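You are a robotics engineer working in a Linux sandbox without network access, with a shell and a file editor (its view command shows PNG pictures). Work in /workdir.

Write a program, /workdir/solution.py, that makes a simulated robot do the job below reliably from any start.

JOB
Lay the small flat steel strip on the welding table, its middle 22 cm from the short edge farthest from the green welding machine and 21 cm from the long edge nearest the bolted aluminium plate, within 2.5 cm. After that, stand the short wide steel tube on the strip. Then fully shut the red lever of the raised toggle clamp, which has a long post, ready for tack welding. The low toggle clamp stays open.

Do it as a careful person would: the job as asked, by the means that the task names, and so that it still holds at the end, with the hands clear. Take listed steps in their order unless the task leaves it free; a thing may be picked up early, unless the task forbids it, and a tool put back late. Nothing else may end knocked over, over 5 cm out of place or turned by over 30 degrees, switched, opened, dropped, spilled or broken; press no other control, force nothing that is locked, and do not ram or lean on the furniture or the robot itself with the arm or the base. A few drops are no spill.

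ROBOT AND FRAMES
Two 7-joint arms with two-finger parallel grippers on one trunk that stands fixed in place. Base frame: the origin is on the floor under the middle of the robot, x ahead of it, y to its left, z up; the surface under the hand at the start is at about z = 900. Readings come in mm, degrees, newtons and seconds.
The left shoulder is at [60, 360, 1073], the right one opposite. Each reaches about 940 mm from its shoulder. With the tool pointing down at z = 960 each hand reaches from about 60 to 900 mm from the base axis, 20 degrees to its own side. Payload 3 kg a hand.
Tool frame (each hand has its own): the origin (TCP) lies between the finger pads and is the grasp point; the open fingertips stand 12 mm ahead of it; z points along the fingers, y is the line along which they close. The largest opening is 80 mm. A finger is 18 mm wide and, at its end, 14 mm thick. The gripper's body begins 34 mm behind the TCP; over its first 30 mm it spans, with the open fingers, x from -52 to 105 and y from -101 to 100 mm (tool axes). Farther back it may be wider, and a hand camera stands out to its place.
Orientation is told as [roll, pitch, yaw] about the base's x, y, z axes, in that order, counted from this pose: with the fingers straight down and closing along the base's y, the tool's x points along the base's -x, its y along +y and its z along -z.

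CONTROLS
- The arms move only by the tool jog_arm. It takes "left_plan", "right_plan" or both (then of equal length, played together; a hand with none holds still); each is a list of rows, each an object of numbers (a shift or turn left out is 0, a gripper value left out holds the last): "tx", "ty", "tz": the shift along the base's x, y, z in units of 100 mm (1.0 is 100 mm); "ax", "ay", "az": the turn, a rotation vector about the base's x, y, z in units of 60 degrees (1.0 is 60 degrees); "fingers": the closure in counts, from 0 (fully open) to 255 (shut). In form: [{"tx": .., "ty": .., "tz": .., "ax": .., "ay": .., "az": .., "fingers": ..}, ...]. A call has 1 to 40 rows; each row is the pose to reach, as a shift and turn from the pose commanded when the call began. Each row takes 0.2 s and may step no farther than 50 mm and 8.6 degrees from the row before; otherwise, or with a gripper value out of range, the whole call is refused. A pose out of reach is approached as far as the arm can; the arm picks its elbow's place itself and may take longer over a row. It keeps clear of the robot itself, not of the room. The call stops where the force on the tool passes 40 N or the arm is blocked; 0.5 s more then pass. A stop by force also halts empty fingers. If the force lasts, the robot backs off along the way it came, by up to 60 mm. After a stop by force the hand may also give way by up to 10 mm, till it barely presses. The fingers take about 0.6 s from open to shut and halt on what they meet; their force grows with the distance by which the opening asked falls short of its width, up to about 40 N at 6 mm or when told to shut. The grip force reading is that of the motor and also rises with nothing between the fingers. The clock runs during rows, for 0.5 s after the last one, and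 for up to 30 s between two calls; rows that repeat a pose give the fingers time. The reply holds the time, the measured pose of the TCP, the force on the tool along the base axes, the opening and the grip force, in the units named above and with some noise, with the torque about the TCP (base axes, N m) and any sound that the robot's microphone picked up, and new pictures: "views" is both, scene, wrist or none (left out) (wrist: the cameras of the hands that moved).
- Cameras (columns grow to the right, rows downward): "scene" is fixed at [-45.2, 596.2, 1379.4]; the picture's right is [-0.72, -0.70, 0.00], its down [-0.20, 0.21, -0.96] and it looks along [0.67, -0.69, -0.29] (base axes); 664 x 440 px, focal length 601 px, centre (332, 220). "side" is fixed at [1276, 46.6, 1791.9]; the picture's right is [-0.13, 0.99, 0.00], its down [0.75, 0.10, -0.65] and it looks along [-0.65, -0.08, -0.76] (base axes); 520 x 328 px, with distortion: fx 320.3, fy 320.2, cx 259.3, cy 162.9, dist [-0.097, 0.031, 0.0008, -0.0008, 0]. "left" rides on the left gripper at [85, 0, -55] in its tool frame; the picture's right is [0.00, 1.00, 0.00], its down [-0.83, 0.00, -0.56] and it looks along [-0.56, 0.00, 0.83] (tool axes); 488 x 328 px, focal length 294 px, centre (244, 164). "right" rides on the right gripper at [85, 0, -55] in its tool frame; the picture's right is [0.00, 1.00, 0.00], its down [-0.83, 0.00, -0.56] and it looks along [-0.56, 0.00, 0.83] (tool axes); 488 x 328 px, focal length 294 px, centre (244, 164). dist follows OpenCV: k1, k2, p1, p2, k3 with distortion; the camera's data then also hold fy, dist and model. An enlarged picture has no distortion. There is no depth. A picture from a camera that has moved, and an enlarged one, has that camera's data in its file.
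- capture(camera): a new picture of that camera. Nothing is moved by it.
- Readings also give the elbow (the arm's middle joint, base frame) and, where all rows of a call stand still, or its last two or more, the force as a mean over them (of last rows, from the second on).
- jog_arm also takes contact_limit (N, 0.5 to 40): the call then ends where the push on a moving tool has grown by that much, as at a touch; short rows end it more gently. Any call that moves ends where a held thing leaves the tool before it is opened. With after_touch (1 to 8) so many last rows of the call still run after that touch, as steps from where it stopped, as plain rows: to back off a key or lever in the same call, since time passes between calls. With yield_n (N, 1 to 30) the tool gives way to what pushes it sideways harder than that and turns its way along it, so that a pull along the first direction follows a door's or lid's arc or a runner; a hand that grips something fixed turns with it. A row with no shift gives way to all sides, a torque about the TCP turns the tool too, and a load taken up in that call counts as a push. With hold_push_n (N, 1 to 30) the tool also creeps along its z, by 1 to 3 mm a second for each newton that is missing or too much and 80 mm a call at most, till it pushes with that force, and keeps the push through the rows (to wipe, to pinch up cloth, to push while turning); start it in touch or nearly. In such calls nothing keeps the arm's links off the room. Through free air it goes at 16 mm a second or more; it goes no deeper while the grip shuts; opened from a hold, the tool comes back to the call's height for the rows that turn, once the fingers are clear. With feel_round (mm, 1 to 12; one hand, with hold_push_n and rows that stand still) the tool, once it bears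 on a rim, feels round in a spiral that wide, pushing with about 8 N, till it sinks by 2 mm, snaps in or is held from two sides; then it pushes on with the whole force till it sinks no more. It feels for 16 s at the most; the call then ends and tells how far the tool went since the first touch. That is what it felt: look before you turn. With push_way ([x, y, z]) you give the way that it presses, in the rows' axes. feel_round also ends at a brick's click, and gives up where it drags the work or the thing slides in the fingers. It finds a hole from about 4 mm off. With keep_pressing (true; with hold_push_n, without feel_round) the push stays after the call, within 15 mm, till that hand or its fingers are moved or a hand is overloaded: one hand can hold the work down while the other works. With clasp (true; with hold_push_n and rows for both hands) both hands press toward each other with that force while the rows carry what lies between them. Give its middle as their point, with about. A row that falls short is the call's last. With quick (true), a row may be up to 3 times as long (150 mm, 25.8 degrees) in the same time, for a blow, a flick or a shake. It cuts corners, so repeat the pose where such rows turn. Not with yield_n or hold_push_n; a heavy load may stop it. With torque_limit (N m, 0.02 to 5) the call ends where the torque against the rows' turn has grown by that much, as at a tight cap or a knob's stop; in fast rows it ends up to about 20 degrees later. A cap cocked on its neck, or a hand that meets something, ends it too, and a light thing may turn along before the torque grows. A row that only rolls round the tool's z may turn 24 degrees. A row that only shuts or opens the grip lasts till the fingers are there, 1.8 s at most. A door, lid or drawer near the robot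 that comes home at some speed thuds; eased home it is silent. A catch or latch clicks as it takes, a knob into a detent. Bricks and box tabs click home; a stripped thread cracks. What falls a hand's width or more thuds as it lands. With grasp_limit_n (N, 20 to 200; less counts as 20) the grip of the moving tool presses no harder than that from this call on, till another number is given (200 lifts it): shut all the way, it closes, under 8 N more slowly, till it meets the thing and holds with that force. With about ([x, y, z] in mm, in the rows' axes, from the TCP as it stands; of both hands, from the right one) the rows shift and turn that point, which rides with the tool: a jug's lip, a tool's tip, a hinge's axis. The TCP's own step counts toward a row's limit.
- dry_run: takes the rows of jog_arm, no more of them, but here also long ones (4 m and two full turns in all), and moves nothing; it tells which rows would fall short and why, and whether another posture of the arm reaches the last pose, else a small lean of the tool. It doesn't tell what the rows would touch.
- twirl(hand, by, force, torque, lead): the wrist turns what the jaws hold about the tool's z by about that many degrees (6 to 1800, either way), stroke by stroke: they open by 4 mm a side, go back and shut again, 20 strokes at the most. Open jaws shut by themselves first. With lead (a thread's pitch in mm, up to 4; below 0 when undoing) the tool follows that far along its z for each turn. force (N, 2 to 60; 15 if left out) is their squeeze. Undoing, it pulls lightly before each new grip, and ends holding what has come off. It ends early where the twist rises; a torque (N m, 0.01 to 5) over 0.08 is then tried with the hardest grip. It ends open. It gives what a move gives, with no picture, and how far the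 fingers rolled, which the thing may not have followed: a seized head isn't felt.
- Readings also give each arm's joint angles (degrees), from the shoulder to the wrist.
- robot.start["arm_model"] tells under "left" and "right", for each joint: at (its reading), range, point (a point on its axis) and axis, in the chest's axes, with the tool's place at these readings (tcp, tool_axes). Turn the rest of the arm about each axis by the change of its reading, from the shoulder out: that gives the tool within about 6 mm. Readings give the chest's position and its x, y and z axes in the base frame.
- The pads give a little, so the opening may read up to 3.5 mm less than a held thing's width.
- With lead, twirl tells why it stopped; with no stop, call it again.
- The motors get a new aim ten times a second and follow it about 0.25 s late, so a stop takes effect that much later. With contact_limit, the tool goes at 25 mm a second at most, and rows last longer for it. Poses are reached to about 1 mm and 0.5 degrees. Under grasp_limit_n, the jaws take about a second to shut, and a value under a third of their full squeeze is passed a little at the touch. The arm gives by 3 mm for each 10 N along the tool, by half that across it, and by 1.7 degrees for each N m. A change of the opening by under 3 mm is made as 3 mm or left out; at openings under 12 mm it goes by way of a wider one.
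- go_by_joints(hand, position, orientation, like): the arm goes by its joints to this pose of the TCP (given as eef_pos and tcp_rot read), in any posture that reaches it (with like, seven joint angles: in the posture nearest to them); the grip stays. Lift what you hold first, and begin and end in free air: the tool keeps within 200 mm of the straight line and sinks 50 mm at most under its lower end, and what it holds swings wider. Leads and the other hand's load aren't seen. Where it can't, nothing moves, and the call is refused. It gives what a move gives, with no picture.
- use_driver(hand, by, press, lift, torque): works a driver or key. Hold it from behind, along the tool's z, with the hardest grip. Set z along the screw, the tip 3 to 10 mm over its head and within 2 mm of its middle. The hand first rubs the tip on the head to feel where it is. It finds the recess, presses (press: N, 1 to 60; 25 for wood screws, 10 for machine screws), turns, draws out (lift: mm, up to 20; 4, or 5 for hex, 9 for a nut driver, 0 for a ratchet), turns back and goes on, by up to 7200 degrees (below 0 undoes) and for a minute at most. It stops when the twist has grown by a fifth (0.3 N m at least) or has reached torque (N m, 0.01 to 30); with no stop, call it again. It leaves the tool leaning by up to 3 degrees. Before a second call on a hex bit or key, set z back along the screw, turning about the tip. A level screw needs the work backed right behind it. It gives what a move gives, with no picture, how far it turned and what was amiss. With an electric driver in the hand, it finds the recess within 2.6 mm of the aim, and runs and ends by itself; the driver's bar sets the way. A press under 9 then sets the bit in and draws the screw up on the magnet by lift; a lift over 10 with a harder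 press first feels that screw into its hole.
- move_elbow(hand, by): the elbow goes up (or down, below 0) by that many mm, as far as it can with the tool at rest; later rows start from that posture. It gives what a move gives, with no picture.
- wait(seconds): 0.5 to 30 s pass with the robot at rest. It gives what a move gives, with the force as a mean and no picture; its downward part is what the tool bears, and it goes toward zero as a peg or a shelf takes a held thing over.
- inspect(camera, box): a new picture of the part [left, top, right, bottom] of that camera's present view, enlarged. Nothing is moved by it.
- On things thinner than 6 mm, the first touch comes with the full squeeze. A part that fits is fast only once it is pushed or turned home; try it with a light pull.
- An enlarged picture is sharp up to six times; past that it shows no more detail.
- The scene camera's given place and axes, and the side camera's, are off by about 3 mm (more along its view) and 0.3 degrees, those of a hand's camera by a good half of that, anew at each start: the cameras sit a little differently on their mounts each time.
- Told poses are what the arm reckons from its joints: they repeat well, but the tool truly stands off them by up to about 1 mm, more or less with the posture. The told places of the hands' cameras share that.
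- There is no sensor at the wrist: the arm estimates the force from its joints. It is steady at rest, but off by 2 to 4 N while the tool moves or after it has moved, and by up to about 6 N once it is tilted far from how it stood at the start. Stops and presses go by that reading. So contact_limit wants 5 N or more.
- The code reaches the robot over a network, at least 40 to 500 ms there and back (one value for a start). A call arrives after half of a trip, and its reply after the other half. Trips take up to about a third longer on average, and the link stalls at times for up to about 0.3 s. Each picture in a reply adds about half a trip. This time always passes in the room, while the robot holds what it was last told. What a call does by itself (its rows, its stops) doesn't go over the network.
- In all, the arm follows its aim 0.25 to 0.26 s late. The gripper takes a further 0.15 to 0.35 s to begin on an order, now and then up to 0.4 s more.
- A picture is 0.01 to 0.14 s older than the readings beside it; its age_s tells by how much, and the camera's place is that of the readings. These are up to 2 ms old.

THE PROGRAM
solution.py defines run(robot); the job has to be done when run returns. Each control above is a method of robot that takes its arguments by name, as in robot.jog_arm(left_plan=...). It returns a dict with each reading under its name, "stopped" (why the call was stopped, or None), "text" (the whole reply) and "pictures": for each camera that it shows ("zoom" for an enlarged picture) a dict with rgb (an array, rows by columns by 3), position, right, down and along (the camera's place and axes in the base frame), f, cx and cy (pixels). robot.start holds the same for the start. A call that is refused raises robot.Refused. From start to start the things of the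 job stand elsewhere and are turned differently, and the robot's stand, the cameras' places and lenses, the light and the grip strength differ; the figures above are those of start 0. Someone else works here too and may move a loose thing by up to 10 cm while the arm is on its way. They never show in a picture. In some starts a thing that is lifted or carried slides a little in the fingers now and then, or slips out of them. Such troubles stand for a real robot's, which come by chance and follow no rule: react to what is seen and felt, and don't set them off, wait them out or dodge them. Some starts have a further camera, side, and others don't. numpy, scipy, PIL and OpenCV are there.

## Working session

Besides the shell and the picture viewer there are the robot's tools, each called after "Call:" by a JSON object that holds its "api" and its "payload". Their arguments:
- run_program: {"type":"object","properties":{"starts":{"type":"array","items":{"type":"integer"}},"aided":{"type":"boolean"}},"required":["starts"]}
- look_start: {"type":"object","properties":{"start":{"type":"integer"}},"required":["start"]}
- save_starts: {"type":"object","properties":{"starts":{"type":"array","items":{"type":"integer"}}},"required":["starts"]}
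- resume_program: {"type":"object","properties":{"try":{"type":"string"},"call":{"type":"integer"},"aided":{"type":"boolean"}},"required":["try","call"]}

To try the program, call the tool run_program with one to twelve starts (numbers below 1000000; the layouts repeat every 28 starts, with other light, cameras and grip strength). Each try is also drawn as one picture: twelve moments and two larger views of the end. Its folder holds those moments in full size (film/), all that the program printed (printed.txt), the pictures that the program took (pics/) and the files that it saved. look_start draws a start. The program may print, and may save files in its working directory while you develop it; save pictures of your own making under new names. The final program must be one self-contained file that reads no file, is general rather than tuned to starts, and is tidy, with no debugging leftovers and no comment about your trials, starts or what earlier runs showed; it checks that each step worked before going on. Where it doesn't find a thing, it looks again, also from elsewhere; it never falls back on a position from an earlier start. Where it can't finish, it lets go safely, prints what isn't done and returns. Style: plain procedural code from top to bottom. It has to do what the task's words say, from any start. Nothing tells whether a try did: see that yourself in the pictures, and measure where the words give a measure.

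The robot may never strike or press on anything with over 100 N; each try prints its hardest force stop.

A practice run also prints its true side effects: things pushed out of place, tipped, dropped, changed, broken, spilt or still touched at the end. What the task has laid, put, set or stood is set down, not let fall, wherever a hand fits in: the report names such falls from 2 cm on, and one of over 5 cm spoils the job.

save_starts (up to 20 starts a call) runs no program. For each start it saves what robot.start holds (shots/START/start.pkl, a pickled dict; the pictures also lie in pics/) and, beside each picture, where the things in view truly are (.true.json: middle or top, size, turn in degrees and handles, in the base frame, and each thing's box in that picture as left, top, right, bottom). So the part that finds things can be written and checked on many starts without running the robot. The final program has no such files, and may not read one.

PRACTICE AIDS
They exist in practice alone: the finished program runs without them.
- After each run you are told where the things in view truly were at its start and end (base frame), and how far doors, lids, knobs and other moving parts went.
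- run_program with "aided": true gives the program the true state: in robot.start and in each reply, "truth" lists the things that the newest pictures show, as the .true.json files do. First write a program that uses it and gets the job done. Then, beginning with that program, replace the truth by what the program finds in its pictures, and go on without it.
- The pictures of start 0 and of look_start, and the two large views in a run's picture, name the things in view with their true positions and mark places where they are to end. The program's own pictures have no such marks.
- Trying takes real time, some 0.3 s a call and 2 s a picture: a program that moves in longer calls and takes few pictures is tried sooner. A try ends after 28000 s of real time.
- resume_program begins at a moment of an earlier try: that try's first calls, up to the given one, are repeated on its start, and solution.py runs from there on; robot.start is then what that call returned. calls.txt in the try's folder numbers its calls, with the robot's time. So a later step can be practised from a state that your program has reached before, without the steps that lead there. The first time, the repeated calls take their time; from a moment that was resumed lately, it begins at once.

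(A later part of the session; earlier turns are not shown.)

Call:
{"api": "run_program", "payload": {"starts": [382517,327822,875449,958644,558060,794460,523454,294627,459787,445755]}}

```text
start 382517: the program ran to its end; ended at 254 s after 95 calls; force stops 0; side effects: none; picture: runs/022_start382517/film.png
truly, at the start (base frame, mm): steel coupon middle [648.0, -111.0, 903.0], turned 180.0 degrees; welding table rear corner top [650.0, -60.0, 900.0], turned 90.0 degrees; tube offcut middle [854.0, -27.0, 915.0], turned -168.0 degrees; raised bench clamp lever middle [556.0, 156.0, 1080.0], turned to 0.7 degrees (shut 118.0, open 0.0); raised bench clamp pad middle [628.0, 16.0, 1074.0], turned to -0.0 degrees (shut -25.0, open 35.0); low bench clamp lever middle [661.0, 150.0, 1033.0], turned to 0.3 degrees (shut 104.0, open 0.0); raised bench clamp arm middle [588.0, 94.0, 1049.0], turned to 0.5 degrees (shut 0.0, open 43.0); raised bench clamp middle [538.0, 191.0, 935.0], turned 117.0 degrees; low bench clamp pad middle [741.0, -1.0, 988.0], turned to -0.0 degrees (shut -25.0, open 35.0); low bench clamp middle [639.0, 190.0, 911.0], turned 118.0 degrees; black pointer cone middle [497.0, -267.0, 928.0], turned 90.0 degrees; low bench clamp arm middle [698.0, 80.0, 986.0], turned to 0.1 degrees (shut 0.0, open 28.0); long stop pin middle [613.0, 239.0, 873.0], turned -90.0 degrees
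truly, at the end (base frame, mm): steel coupon middle [646.0, -1.0, 903.0], turned 178.0 degrees; welding table rear corner top [650.0, -60.0, 900.0], turned 90.0 degrees; tube offcut middle [647.0, 1.0, 921.0], turned -129.0 degrees; raised bench clamp lever middle [536.0, 194.0, 1012.0], turned to 118.2 degrees (shut 118.0, open 0.0); black pointer cone middle [497.0, -267.0, 928.0], turned 90.0 degrees
truly, parts that move: raised bench clamp lever turns from 118 (shut) to 0 (open) degrees: 0.7 at the start, 0.7 to 118.2 on the way, 118.2 at the end; raised bench clamp pad turns from -25 (shut) to 35 (open) degrees: -0 at the start, -0 to -0 on the way, 0 at the end; low bench clamp lever turns from 104 (shut) to 0 (open) degrees: 0.3 at the start, 0.3 to 0.3 on the way, 0.3 at the end; raised bench clamp arm turns from 0 (shut) to 43 (open) degrees: 0.5 at the start, 0.5 to 42.4 on the way, 42.3 at the end; low bench clamp pad turns from -25 (shut) to 35 (open) degrees: -0 at the start, -0 to -0 on the way, -0 at the end; low bench clamp arm turns from 0 (shut) to 28 (open) degrees: 0.1 at the start, 0.1 to 0.1 on the way, 0.1 at the end; emergency stop button slides from 0 (shut) to 5 (open) mm: 0 at the start, 0 to 0 on the way, 0 at the end; torch trigger turns from 0 (shut) to 9 (open) degrees: -0 at the start, -0 to -0 on the way, -0 at the end

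start 327822: the program ran to its end; ended at 214 s after 75 calls; force stops 0; side effects: none; picture: runs/022_start327822/film.png
truly, at the start (base frame, mm): steel coupon middle [788.0, -98.0, 903.0], turned -180.0 degrees; welding table rear corner top [650.0, -110.0, 900.0], turned 90.0 degrees; tube offcut middle [860.0, -278.0, 915.0], turned 170.0 degrees; raised bench clamp lever middle [556.0, 107.0, 1080.0], turned to 0.7 degrees (shut 118.0, open 0.0); raised bench clamp pad middle [628.0, -34.0, 1074.0], turned to -0.0 degrees (shut -25.0, open 35.0); raised bench clamp arm middle [588.0, 44.0, 1049.0], turned to 0.5 degrees (shut 0.0, open 43.0); low bench clamp lever middle [661.0, 100.0, 1033.0], turned to 0.3 degrees (shut 104.0, open 0.0); black pointer cone middle [471.0, -322.0, 928.0], turned 90.0 degrees; low bench clamp pad middle [741.0, -51.0, 988.0], turned to -0.0 degrees (shut -25.0, open 35.0); raised bench clamp middle [538.0, 141.0, 935.0], turned 117.0 degrees; low bench clamp arm middle [698.0, 30.0, 986.0], turned to 0.1 degrees (shut 0.0, open 28.0); low bench clamp middle [639.0, 140.0, 911.0], turned 118.0 degrees
truly, at the end (base frame, mm): steel coupon middle [647.0, -51.0, 903.0], turned 173.0 degrees; welding table rear corner top [650.0, -110.0, 900.0], turned 90.0 degrees; tube offcut middle [646.0, -52.0, 921.0], turned 166.0 degrees; raised bench clamp lever middle [536.0, 144.0, 1012.0], turned to 118.2 degrees (shut 118.0, open 0.0); black pointer cone middle [471.0, -322.0, 928.0], turned 90.0 degrees
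truly, parts that move: raised bench clamp lever turns from 118 (shut) to 0 (open) degrees: 0.7 at the start, 0.7 to 118.2 on the way, 118.2 at the end; raised bench clamp pad turns from -25 (shut) to 35 (open) degrees: -0 at the start, -0 to -0 on the way, 0 at the end; raised bench clamp arm turns from 0 (shut) to 43 (open) degrees: 0.5 at the start, 0.5 to 42.4 on the way, 42.3 at the end; low bench clamp lever turns from 104 (shut) to 0 (open) degrees: 0.3 at the start, 0.3 to 0.3 on the way, 0.3 at the end; low bench clamp pad turns from -25 (shut) to 35 (open) degrees: -0 at the start, -0 to -0 on the way, -0 at the end; low bench clamp arm turns from 0 (shut) to 28 (open) degrees: 0.1 at the start, 0.1 to 0.1 on the way, 0.1 at the end; emergency stop button slides from 0 (shut) to 5 (open) mm: 0 at the start, 0 to 0 on the way, 0 at the end; torch trigger turns from 0 (shut) to 9 (open) degrees: -0 at the start, -0 to -0 on the way, -0 at the end

start 875449: the program ran to its end; ended at 242 s after 95 calls; force stops 0; side effects: none; picture: runs/022_start875449/film.png
truly, at the start (base frame, mm): steel coupon middle [558.0, -35.0, 903.0], turned -180.0 degrees; welding table rear corner top [650.0, -110.0, 900.0], turned 90.0 degrees; tube offcut middle [979.0, -229.0, 915.0], turned -59.0 degrees; raised bench clamp lever middle [556.0, 107.0, 1080.0], turned to 0.7 degrees (shut 118.0, open 0.0); raised bench clamp pad middle [628.0, -34.0, 1074.0], turned to -0.0 degrees (shut -25.0, open 35.0); raised bench clamp arm middle [588.0, 44.0, 1049.0], turned to 0.5 degrees (shut 0.0, open 43.0); low bench clamp pad middle [741.0, -51.0, 988.0], turned to -0.0 degrees (shut -25.0, open 35.0); low bench clamp lever middle [661.0, 100.0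, 1033.0], turned to 0.3 degrees (shut 104.0, open 0.0); low bench clamp arm middle [698.0, 30.0, 986.0], turned to 0.1 degrees (shut 0.0, open 28.0); raised bench clamp middle [538.0, 141.0, 935.0], turned 117.0 degrees; black pointer cone middle [497.0, -337.0, 928.0], turned 90.0 degrees; low bench clamp middle [639.0, 140.0, 911.0], turned 118.0 degrees; long stop pin middle [613.0, 189.0, 873.0], turned -90.0 degrees
truly, at the end (base frame, mm): steel coupon middle [646.0, -49.0, 903.0], turned 171.0 degrees; welding table rear corner top [650.0, -110.0, 900.0], turned 90.0 degrees; tube offcut middle [646.0, -49.0, 921.0], turned -15.0 degrees; raised bench clamp lever middle [536.0, 144.0, 1012.0], turned to 118.2 degrees (shut 118.0, open 0.0); black pointer cone middle [497.0, -337.0, 928.0], turned 90.0 degrees
truly, parts that move: raised bench clamp lever turns from 118 (shut) to 0 (open) degrees: 0.7 at the start, 0.7 to 118.2 on the way, 118.2 at the end; raised bench clamp pad turns from -25 (shut) to 35 (open) degrees: -0 at the start, -0 to -0 on the way, 0 at the end; raised bench clamp arm turns from 0 (shut) to 43 (open) degrees: 0.5 at the start, 0.5 to 42.4 on the way, 42.3 at the end; low bench clamp pad turns from -25 (shut) to 35 (open) degrees: -0 at the start, -0 to -0 on the way, -0 at the end; low bench clamp lever turns from 104 (shut) to 0 (open) degrees: 0.3 at the start, 0.3 to 0.3 on the way, 0.3 at the end; low bench clamp arm turns from 0 (shut) to 28 (open) degrees: 0.1 at the start, 0.1 to 0.1 on the way, 0.1 at the end; emergency stop button slides from 0 (shut) to 5 (open) mm: 0 at the start, 0 to 0 on the way, 0 at the end; torch trigger turns from 0 (shut) to 9 (open) degrees: -0 at the start, -0 to -0 on the way, -0 at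 the end

start 958644: the program ran to its end; ended at 177 s after 79 calls; force stops 0; side effects: none; picture: runs/022_start958644/film.png
truly, at the start (base frame, mm): steel coupon middle [574.0, 22.0, 903.0], turned -180.0 degrees; welding table rear corner top [650.0, -60.0, 900.0], turned 90.0 degrees; tube offcut middle [859.0, -225.0, 915.0], turned -108.0 degrees; raised bench clamp lever middle [556.0, 157.0, 1080.0], turned to 0.7 degrees (shut 118.0, open 0.0); raised bench clamp pad middle [628.0, 16.0, 1074.0], turned to -0.0 degrees (shut -25.0, open 35.0); raised bench clamp arm middle [588.0, 94.0, 1049.0], turned to 0.5 degrees (shut 0.0, open 43.0); low bench clamp lever middle [661.0, 150.0, 1033.0], turned to 0.3 degrees (shut 104.0, open 0.0); raised bench clamp middle [538.0, 191.0, 935.0], turned 117.0 degrees; low bench clamp pad middle [741.0, -1.0, 988.0], turned to -0.0 degrees (shut -25.0, open 35.0); low bench clamp arm middle [698.0, 80.0, 986.0], turned to 0.1 degrees (shut 0.0, open 28.0); black pointer cone middle [470.0, -277.0, 928.0], turned 90.0 degrees; low bench clamp middle [639.0, 190.0, 911.0], turned 118.0 degrees; long stop pin middle [613.0, 239.0, 873.0], turned -90.0 degrees; long stop pin middle [715.0, 239.0, 873.0], turned -90.0 degrees
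truly, at the end (base frame, mm): steel coupon middle [647.0, -1.0, 903.0], turned 170.0 degrees; welding table rear corner top [650.0, -60.0, 900.0], turned 90.0 degrees; tube offcut middle [648.0, 1.0, 921.0], turned -121.0 degrees; raised bench clamp lever middle [536.0, 194.0, 1012.0], turned to 118.2 degrees (shut 118.0, open 0.0); black pointer cone middle [470.0, -277.0, 928.0], turned 90.0 degrees
truly, parts that move: raised bench clamp lever turns from 118 (shut) to 0 (open) degrees: 0.7 at the start, 0.7 to 118.2 on the way, 118.2 at the end; raised bench clamp pad turns from -25 (shut) to 35 (open) degrees: -0 at the start, -0 to -0 on the way, 0 at the end; raised bench clamp arm turns from 0 (shut) to 43 (open) degrees: 0.5 at the start, 0.5 to 42.4 on the way, 42.3 at the end; low bench clamp lever turns from 104 (shut) to 0 (open) degrees: 0.3 at the start, 0.3 to 0.3 on the way, 0.3 at the end; low bench clamp pad turns from -25 (shut) to 35 (open) degrees: -0 at the start, -0 to -0 on the way, -0 at the end; low bench clamp arm turns from 0 (shut) to 28 (open) degrees: 0.1 at the start, 0.1 to 0.1 on the way, 0.1 at the end; emergency stop button slides from 0 (shut) to 5 (open) mm: 0 at the start, 0 to 0 on the way, 0 at the end; torch trigger turns from 0 (shut) to 9 (open) degrees: -0 at the start, -0 to -0 on the way, -0 at the end

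start 558060: the program ran to its end; ended at 265 s after 112 calls; force stops 0; side effects: none; picture: runs/022_start558060/film.png
truly, at the start (base frame, mm): steel coupon middle [525.0, -72.0, 903.0], turned 180.0 degrees; welding table rear corner top [650.0, -110.0, 900.0], turned 90.0 degrees; tube offcut middle [945.0, -283.0, 915.0], turned -99.0 degrees; raised bench clamp lever middle [556.0, 106.0, 1080.0], turned to 0.7 degrees (shut 118.0, open 0.0); raised bench clamp arm middle [588.0, 44.0, 1049.0], turned to 0.5 degrees (shut 0.0, open 43.0); low bench clamp lever middle [661.0, 100.0, 1033.0], turned to 0.3 degrees (shut 104.0, open 0.0); raised bench clamp pad middle [628.0, -34.0, 1074.0], turned to -0.0 degrees (shut -25.0, open 35.0); raised bench clamp middle [538.0, 141.0, 935.0], turned 117.0 degrees; black pointer cone middle [497.0, -214.0, 928.0], turned 90.0 degrees; low bench clamp middle [639.0, 140.0, 911.0], turned 118.0 degrees; low bench clamp arm middle [698.0, 30.0, 986.0], turned to 0.1 degrees (shut 0.0, open 28.0); long stop pin middle [613.0, 189.0, 873.0], turned -90.0 degrees; low bench clamp pad middle [741.0, -51.0, 988.0], turned to -0.0 degrees (shut -25.0, open 35.0)
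truly, at the end (base frame, mm): steel coupon middle [646.0, -51.0, 903.0], turned 177.0 degrees; welding table rear corner top [650.0, -110.0, 900.0], turned 90.0 degrees; tube offcut middle [647.0, -51.0, 921.0], turned -53.0 degrees; raised bench clamp lever middle [536.0, 144.0, 1012.0], turned to 118.2 degrees (shut 118.0, open 0.0)
truly, parts that move: raised bench clamp lever turns from 118 (shut) to 0 (open) degrees: 0.7 at the start, 0.7 to 118.2 on the way, 118.2 at the end; raised bench clamp arm turns from 0 (shut) to 43 (open) degrees: 0.5 at the start, 0.5 to 42.4 on the way, 42.3 at the end; low bench clamp lever turns from 104 (shut) to 0 (open) degrees: 0.3 at the start, 0.3 to 0.3 on the way, 0.3 at the end; raised bench clamp pad turns from -25 (shut) to 35 (open) degrees: -0 at the start, -0 to -0 on the way, 0 at the end; low bench clamp arm turns from 0 (shut) to 28 (open) degrees: 0.1 at the start, 0.1 to 0.1 on the way, 0.1 at the end; low bench clamp pad turns from -25 (shut) to 35 (open) degrees: -0 at the start, -0 to -0 on the way, -0 at the end; emergency stop button slides from 0 (shut) to 5 (open) mm: 0 at the start, 0 to 0 on the way, 0 at the end; torch trigger turns from 0 (shut) to 9 (open) degrees: -0 at the start, -0 to -0 on the way, -0 at the end

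start 794460: the program ran to its end; ended at 217 s after 96 calls; force stops 0; side effects: none; picture: runs/022_start794460/film.png
truly, at the start (base frame, mm): steel coupon middle [534.0, -83.0, 903.0], turned -180.0 degrees; welding table rear corner top [650.0, -110.0, 900.0], turned 90.0 degrees; tube offcut middle [887.0, -198.0, 915.0], turned -103.0 degrees; raised bench clamp lever middle [556.0, 106.0, 1080.0], turned to 0.7 degrees (shut 118.0, open 0.0); raised bench clamp pad middle [628.0, -34.0, 1074.0], turned to -0.0 degrees (shut -25.0, open 35.0); raised bench clamp arm middle [588.0, 44.0, 1049.0], turned to 0.5 degrees (shut 0.0, open 43.0); black pointer cone middle [497.0, -237.0, 928.0], turned 90.0 degrees; low bench clamp lever middle [661.0, 100.0, 1033.0], turned to 0.3 degrees (shut 104.0, open 0.0); raised bench clamp middle [538.0, 141.0, 935.0], turned 117.0 degrees; low bench clamp pad middle [741.0, -51.0, 988.0], turned to -0.0 degrees (shut -25.0, open 35.0)
truly, at the end (base frame, mm): steel coupon middle [647.0, -51.0, 903.0], turned 172.0 degrees; welding table rear corner top [650.0, -110.0, 900.0], turned 90.0 degrees; tube offcut middle [647.0, -52.0, 921.0], turned -51.0 degrees; raised bench clamp lever middle [536.0, 144.0, 1012.0], turned to 118.2 degrees (shut 118.0, open 0.0)
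truly, parts that move: raised bench clamp lever turns from 118 (shut) to 0 (open) degrees: 0.7 at the start, 0.7 to 118.2 on the way, 118.2 at the end; raised bench clamp pad turns from -25 (shut) to 35 (open) degrees: -0 at the start, -0 to -0 on the way, 0 at the end; raised bench clamp arm turns from 0 (shut) to 43 (open) degrees: 0.5 at the start, 0.5 to 42.4 on the way, 42.3 at the end; low bench clamp lever turns from 104 (shut) to 0 (open) degrees: 0.3 at the start, 0.3 to 0.3 on the way, 0.3 at the end; low bench clamp pad turns from -25 (shut) to 35 (open) degrees: -0 at the start, -0 to -0 on the way, -0 at the end; low bench clamp arm turns from 0 (shut) to 28 (open) degrees: 0.1 at the start, 0.1 to 0.1 on the way, 0.1 at the end; emergency stop button slides from 0 (shut) to 5 (open) mm: 0 at the start, 0 to 0 on the way, 0 at the end; torch trigger turns from 0 (shut) to 9 (open) degrees: -0 at the start, -0 to -0 on the way, -0 at the end

start 523454: the program ran to its end; ended at 210 s after 77 calls; force stops 0; side effects: none; picture: runs/022_start523454/film.png
truly, at the start (base frame, mm): steel coupon middle [777.0, -98.0, 903.0], turned -180.0 degrees; welding table rear corner top [650.0, -110.0, 900.0], turned 90.0 degrees; tube offcut middle [956.0, -258.0, 915.0], turned 177.0 degrees; raised bench clamp lever middle [556.0, 106.0, 1080.0], turned to 0.7 degrees (shut 118.0, open 0.0); raised bench clamp arm middle [588.0, 44.0, 1049.0], turned to 0.5 degrees (shut 0.0, open 43.0); raised bench clamp pad middle [628.0, -34.0, 1074.0], turned to -0.0 degrees (shut -25.0, open 35.0); low bench clamp lever middle [661.0, 100.0, 1033.0], turned to 0.3 degrees (shut 104.0, open 0.0); raised bench clamp middle [538.0, 141.0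, 935.0], turned 117.0 degrees; black pointer cone middle [474.0, -327.0, 928.0], turned 90.0 degrees; low bench clamp pad middle [741.0, -51.0, 988.0], turned to -0.0 degrees (shut -25.0, open 35.0); low bench clamp arm middle [698.0, 30.0, 986.0], turned to 0.1 degrees (shut 0.0, open 28.0); low bench clamp middle [639.0, 140.0, 911.0], turned 118.0 degrees
truly, at the end (base frame, mm): steel coupon middle [645.0, -51.0, 903.0], turned 172.0 degrees; welding table rear corner top [650.0, -110.0, 900.0], turned 90.0 degrees; tube offcut middle [646.0, -49.0, 921.0], turned -132.0 degrees; raised bench clamp lever middle [536.0, 144.0, 1012.0], turned to 118.2 degrees (shut 118.0, open 0.0); black pointer cone middle [474.0, -327.0, 928.0], turned 90.0 degrees
truly, parts that move: raised bench clamp lever turns from 118 (shut) to 0 (open) degrees: 0.7 at the start, 0.7 to 118.2 on the way, 118.2 at the end; raised bench clamp arm turns from 0 (shut) to 43 (open) degrees: 0.5 at the start, 0.5 to 42.4 on the way, 42.3 at the end; raised bench clamp pad turns from -25 (shut) to 35 (open) degrees: -0 at the start, -0 to -0 on the way, 0 at the end; low bench clamp lever turns from 104 (shut) to 0 (open) degrees: 0.3 at the start, 0.3 to 0.3 on the way, 0.3 at the end; low bench clamp pad turns from -25 (shut) to 35 (open) degrees: -0 at the start, -0 to -0 on the way, -0 at the end; low bench clamp arm turns from 0 (shut) to 28 (open) degrees: 0.1 at the start, 0.1 to 0.1 on the way, 0.1 at the end; emergency stop button slides from 0 (shut) to 5 (open) mm: 0 at the start, 0 to 0 on the way, 0 at the end; torch trigger turns from 0 (shut) to 9 (open) degrees: -0 at the start, -0 to -0 on the way, -0 at the end

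start 294627: the program ran to its end; ended at 230 s after 94 calls; force stops 0; side effects: none; picture: runs/022_start294627/film.png
truly, at the start (base frame, mm): steel coupon middle [557.0, -209.0, 903.0], turned -180.0 degrees; welding table rear corner top [650.0, -160.0, 900.0], turned 90.0 degrees; tube offcut middle [910.0, -273.0, 915.0], turned 94.0 degrees; raised bench clamp lever middle [556.0, 56.0, 1080.0], turned to 0.7 degrees (shut 118.0, open 0.0); low bench clamp lever middle [661.0, 50.0, 1033.0], turned to 0.3 degrees (shut 104.0, open 0.0); raised bench clamp arm middle [588.0, -6.0, 1049.0], turned to 0.5 degrees (shut 0.0, open 43.0); raised bench clamp pad middle [628.0, -84.0, 1074.0], turned to -0.0 degrees (shut -25.0, open 35.0); raised bench clamp middle [538.0, 91.0, 935.0], turned 117.0 degrees; low bench clamp arm middle [698.0, -20.0, 986.0], turned to 0.1 degrees (shut 0.0, open 28.0); low bench clamp middle [639.0, 90.0, 911.0], turned 118.0 degrees; long stop pin middle [613.0, 139.0, 873.0], turned -90.0 degrees; long stop pin middle [715.0, 139.0, 873.0], turned -90.0 degrees; black pointer cone middle [497.0, -367.0, 928.0], turned 90.0 degrees; low bench clamp pad middle [741.0, -101.0, 988.0], turned to -0.0 degrees (shut -25.0, open 35.0)
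truly, at the end (base frame, mm): steel coupon middle [647.0, -99.0, 903.0], turned 172.0 degrees; welding table rear corner top [650.0, -160.0, 900.0], turned 90.0 degrees; tube offcut middle [648.0, -98.0, 921.0], turned 102.0 degrees; raised bench clamp lever middle [536.0, 94.0, 1012.0], turned to 118.2 degrees (shut 118.0, open 0.0); black pointer cone middle [497.0, -367.0, 928.0], turned 90.0 degrees
truly, parts that move: raised bench clamp lever turns from 118 (shut) to 0 (open) degrees: 0.7 at the start, 0.7 to 118.2 on the way, 118.2 at the end; low bench clamp lever turns from 104 (shut) to 0 (open) degrees: 0.3 at the start, 0.3 to 0.3 on the way, 0.3 at the end; raised bench clamp arm turns from 0 (shut) to 43 (open) degrees: 0.5 at the start, 0.5 to 42.4 on the way, 42.3 at the end; raised bench clamp pad turns from -25 (shut) to 35 (open) degrees: -0 at the start, -0 to -0 on the way, 0 at the end; low bench clamp arm turns from 0 (shut) to 28 (open) degrees: 0.1 at the start, 0.1 to 0.1 on the way, 0.1 at the end; low bench clamp pad turns from -25 (shut) to 35 (open) degrees: -0 at the start, -0 to -0 on the way, -0 at the end; emergency stop button slides from 0 (shut) to 5 (open) mm: 0 at the start, 0 to 0 on the way, 0 at the end; torch trigger turns from 0 (shut) to 9 (open) degrees: -0 at the start, -0 to -0 on the way, -0 at the end

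start 459787: the program ran to its end; ended at 184 s after 75 calls; force stops 0; side effects: none; picture: runs/022_start459787/film.png
truly, at the start (base frame, mm): steel coupon middle [629.0, -183.0, 903.0], turned -180.0 degrees; welding table rear corner top [600.0, -110.0, 900.0], turned 90.0 degrees; tube offcut middle [868.0, -299.0, 915.0], turned -7.0 degrees; raised bench clamp lever middle [506.0, 107.0, 1080.0], turned to 0.7 degrees (shut 118.0, open 0.0); raised bench clamp pad middle [578.0, -34.0, 1074.0], turned to -0.0 degrees (shut -25.0, open 35.0); raised bench clamp arm middle [538.0, 44.0, 1049.0], turned to 0.5 degrees (shut 0.0, open 43.0); low bench clamp pad middle [691.0, -51.0, 988.0], turned to -0.0 degrees (shut -25.0, open 35.0); low bench clamp lever middle [611.0, 100.0, 1033.0], turned to 0.3 degrees (shut 104.0, open 0.0); black pointer cone middle [447.0, -214.0, 928.0], turned 90.0 degrees; raised bench clamp middle [488.0, 141.0, 935.0], turned 117.0 degrees; low bench clamp arm middle [648.0, 30.0, 986.0], turned to 0.1 degrees (shut 0.0, open 28.0)
truly, at the end (base frame, mm): steel coupon middle [597.0, -51.0, 903.0], turned 175.0 degrees; welding table rear corner top [600.0, -110.0, 900.0], turned 90.0 degrees; tube offcut middle [596.0, -52.0, 921.0], turned 16.0 degrees; raised bench clamp lever middle [486.0, 144.0, 1012.0], turned to 118.2 degrees (shut 118.0, open 0.0)
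truly, parts that move: raised bench clamp lever turns from 118 (shut) to 0 (open) degrees: 0.7 at the start, 0.7 to 118.2 on the way, 118.2 at the end; raised bench clamp pad turns from -25 (shut) to 35 (open) degrees: -0 at the start, -0 to -0 on the way, 0 at the end; raised bench clamp arm turns from 0 (shut) to 43 (open) degrees: 0.5 at the start, 0.5 to 42.4 on the way, 42.3 at the end; low bench clamp pad turns from -25 (shut) to 35 (open) degrees: -0 at the start, -0 to -0 on the way, -0 at the end; low bench clamp lever turns from 104 (shut) to 0 (open) degrees: 0.3 at the start, 0.3 to 0.3 on the way, 0.3 at the end; low bench clamp arm turns from 0 (shut) to 28 (open) degrees: 0.1 at the start, 0.1 to 0.1 on the way, 0.1 at the end; emergency stop button slides from 0 (shut) to 5 (open) mm: 0 at the start, 0 to 0 on the way, 0 at the end; torch trigger turns from 0 (shut) to 9 (open) degrees: -0 at the start, -0 to -0 on the way, -0 at the end

start 445755: the program ran to its end; ended at 181 s after 77 calls; force stops 0; side effects: none; picture: runs/022_start445755/film.png
truly, at the start (base frame, mm): steel coupon middle [717.0, -171.0, 903.0], turned -180.0 degrees; welding table rear corner top [650.0, -110.0, 900.0], turned 90.0 degrees; tube offcut middle [828.0, -201.0, 915.0], turned -6.0 degrees; raised bench clamp lever middle [556.0, 107.0, 1080.0], turned to 0.7 degrees (shut 118.0, open 0.0); raised bench clamp pad middle [628.0, -34.0, 1074.0], turned to -0.0 degrees (shut -25.0, open 35.0); raised bench clamp arm middle [588.0, 44.0, 1049.0], turned to 0.5 degrees (shut 0.0, open 43.0); low bench clamp lever middle [661.0, 100.0, 1033.0], turned to 0.3 degrees (shut 104.0, open 0.0); raised bench clamp middle [538.0, 141.0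, 935.0], turned 117.0 degrees; black pointer cone middle [470.0, -327.0, 928.0], turned 90.0 degrees; low bench clamp arm middle [698.0, 30.0, 986.0], turned to 0.1 degrees (shut 0.0, open 28.0); low bench clamp middle [639.0, 140.0, 911.0], turned 118.0 degrees; low bench clamp pad middle [741.0, -51.0, 988.0], turned to -0.0 degrees (shut -25.0, open 35.0)
truly, at the end (base frame, mm): steel coupon middle [646.0, -50.0, 903.0], turned 174.0 degrees; welding table rear corner top [650.0, -110.0, 900.0], turned 90.0 degrees; tube offcut middle [647.0, -50.0, 921.0], turned 48.0 degrees; raised bench clamp lever middle [536.0, 144.0, 1012.0], turned to 118.2 degrees (shut 118.0, open 0.0); black pointer cone middle [470.0, -327.0, 928.0], turned 90.0 degrees
truly, parts that move: raised bench clamp lever turns from 118 (shut) to 0 (open) degrees: 0.7 at the start, 0.7 to 118.2 on the way, 118.2 at the end; raised bench clamp pad turns from -25 (shut) to 35 (open) degrees: -0 at the start, -0 to -0 on the way, 0 at the end; raised bench clamp arm turns from 0 (shut) to 43 (open) degrees: 0.5 at the start, 0.5 to 42.4 on the way, 42.3 at the end; low bench clamp lever turns from 104 (shut) to 0 (open) degrees: 0.3 at the start, 0.3 to 0.3 on the way, 0.3 at the end; low bench clamp arm turns from 0 (shut) to 28 (open) degrees: 0.1 at the start, 0.1 to 0.1 on the way, 0.1 at the end; low bench clamp pad turns from -25 (shut) to 35 (open) degrees: -0 at the start, -0 to -0 on the way, -0 at the end; emergency stop button slides from 0 (shut) to 5 (open) mm: 0 at the start, 0 to 0 on the way, 0 at the end; torch trigger turns from 0 (shut) to 9 (open) degrees: -0 at the start, -0 to -0 on the way, -0 at the end
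```

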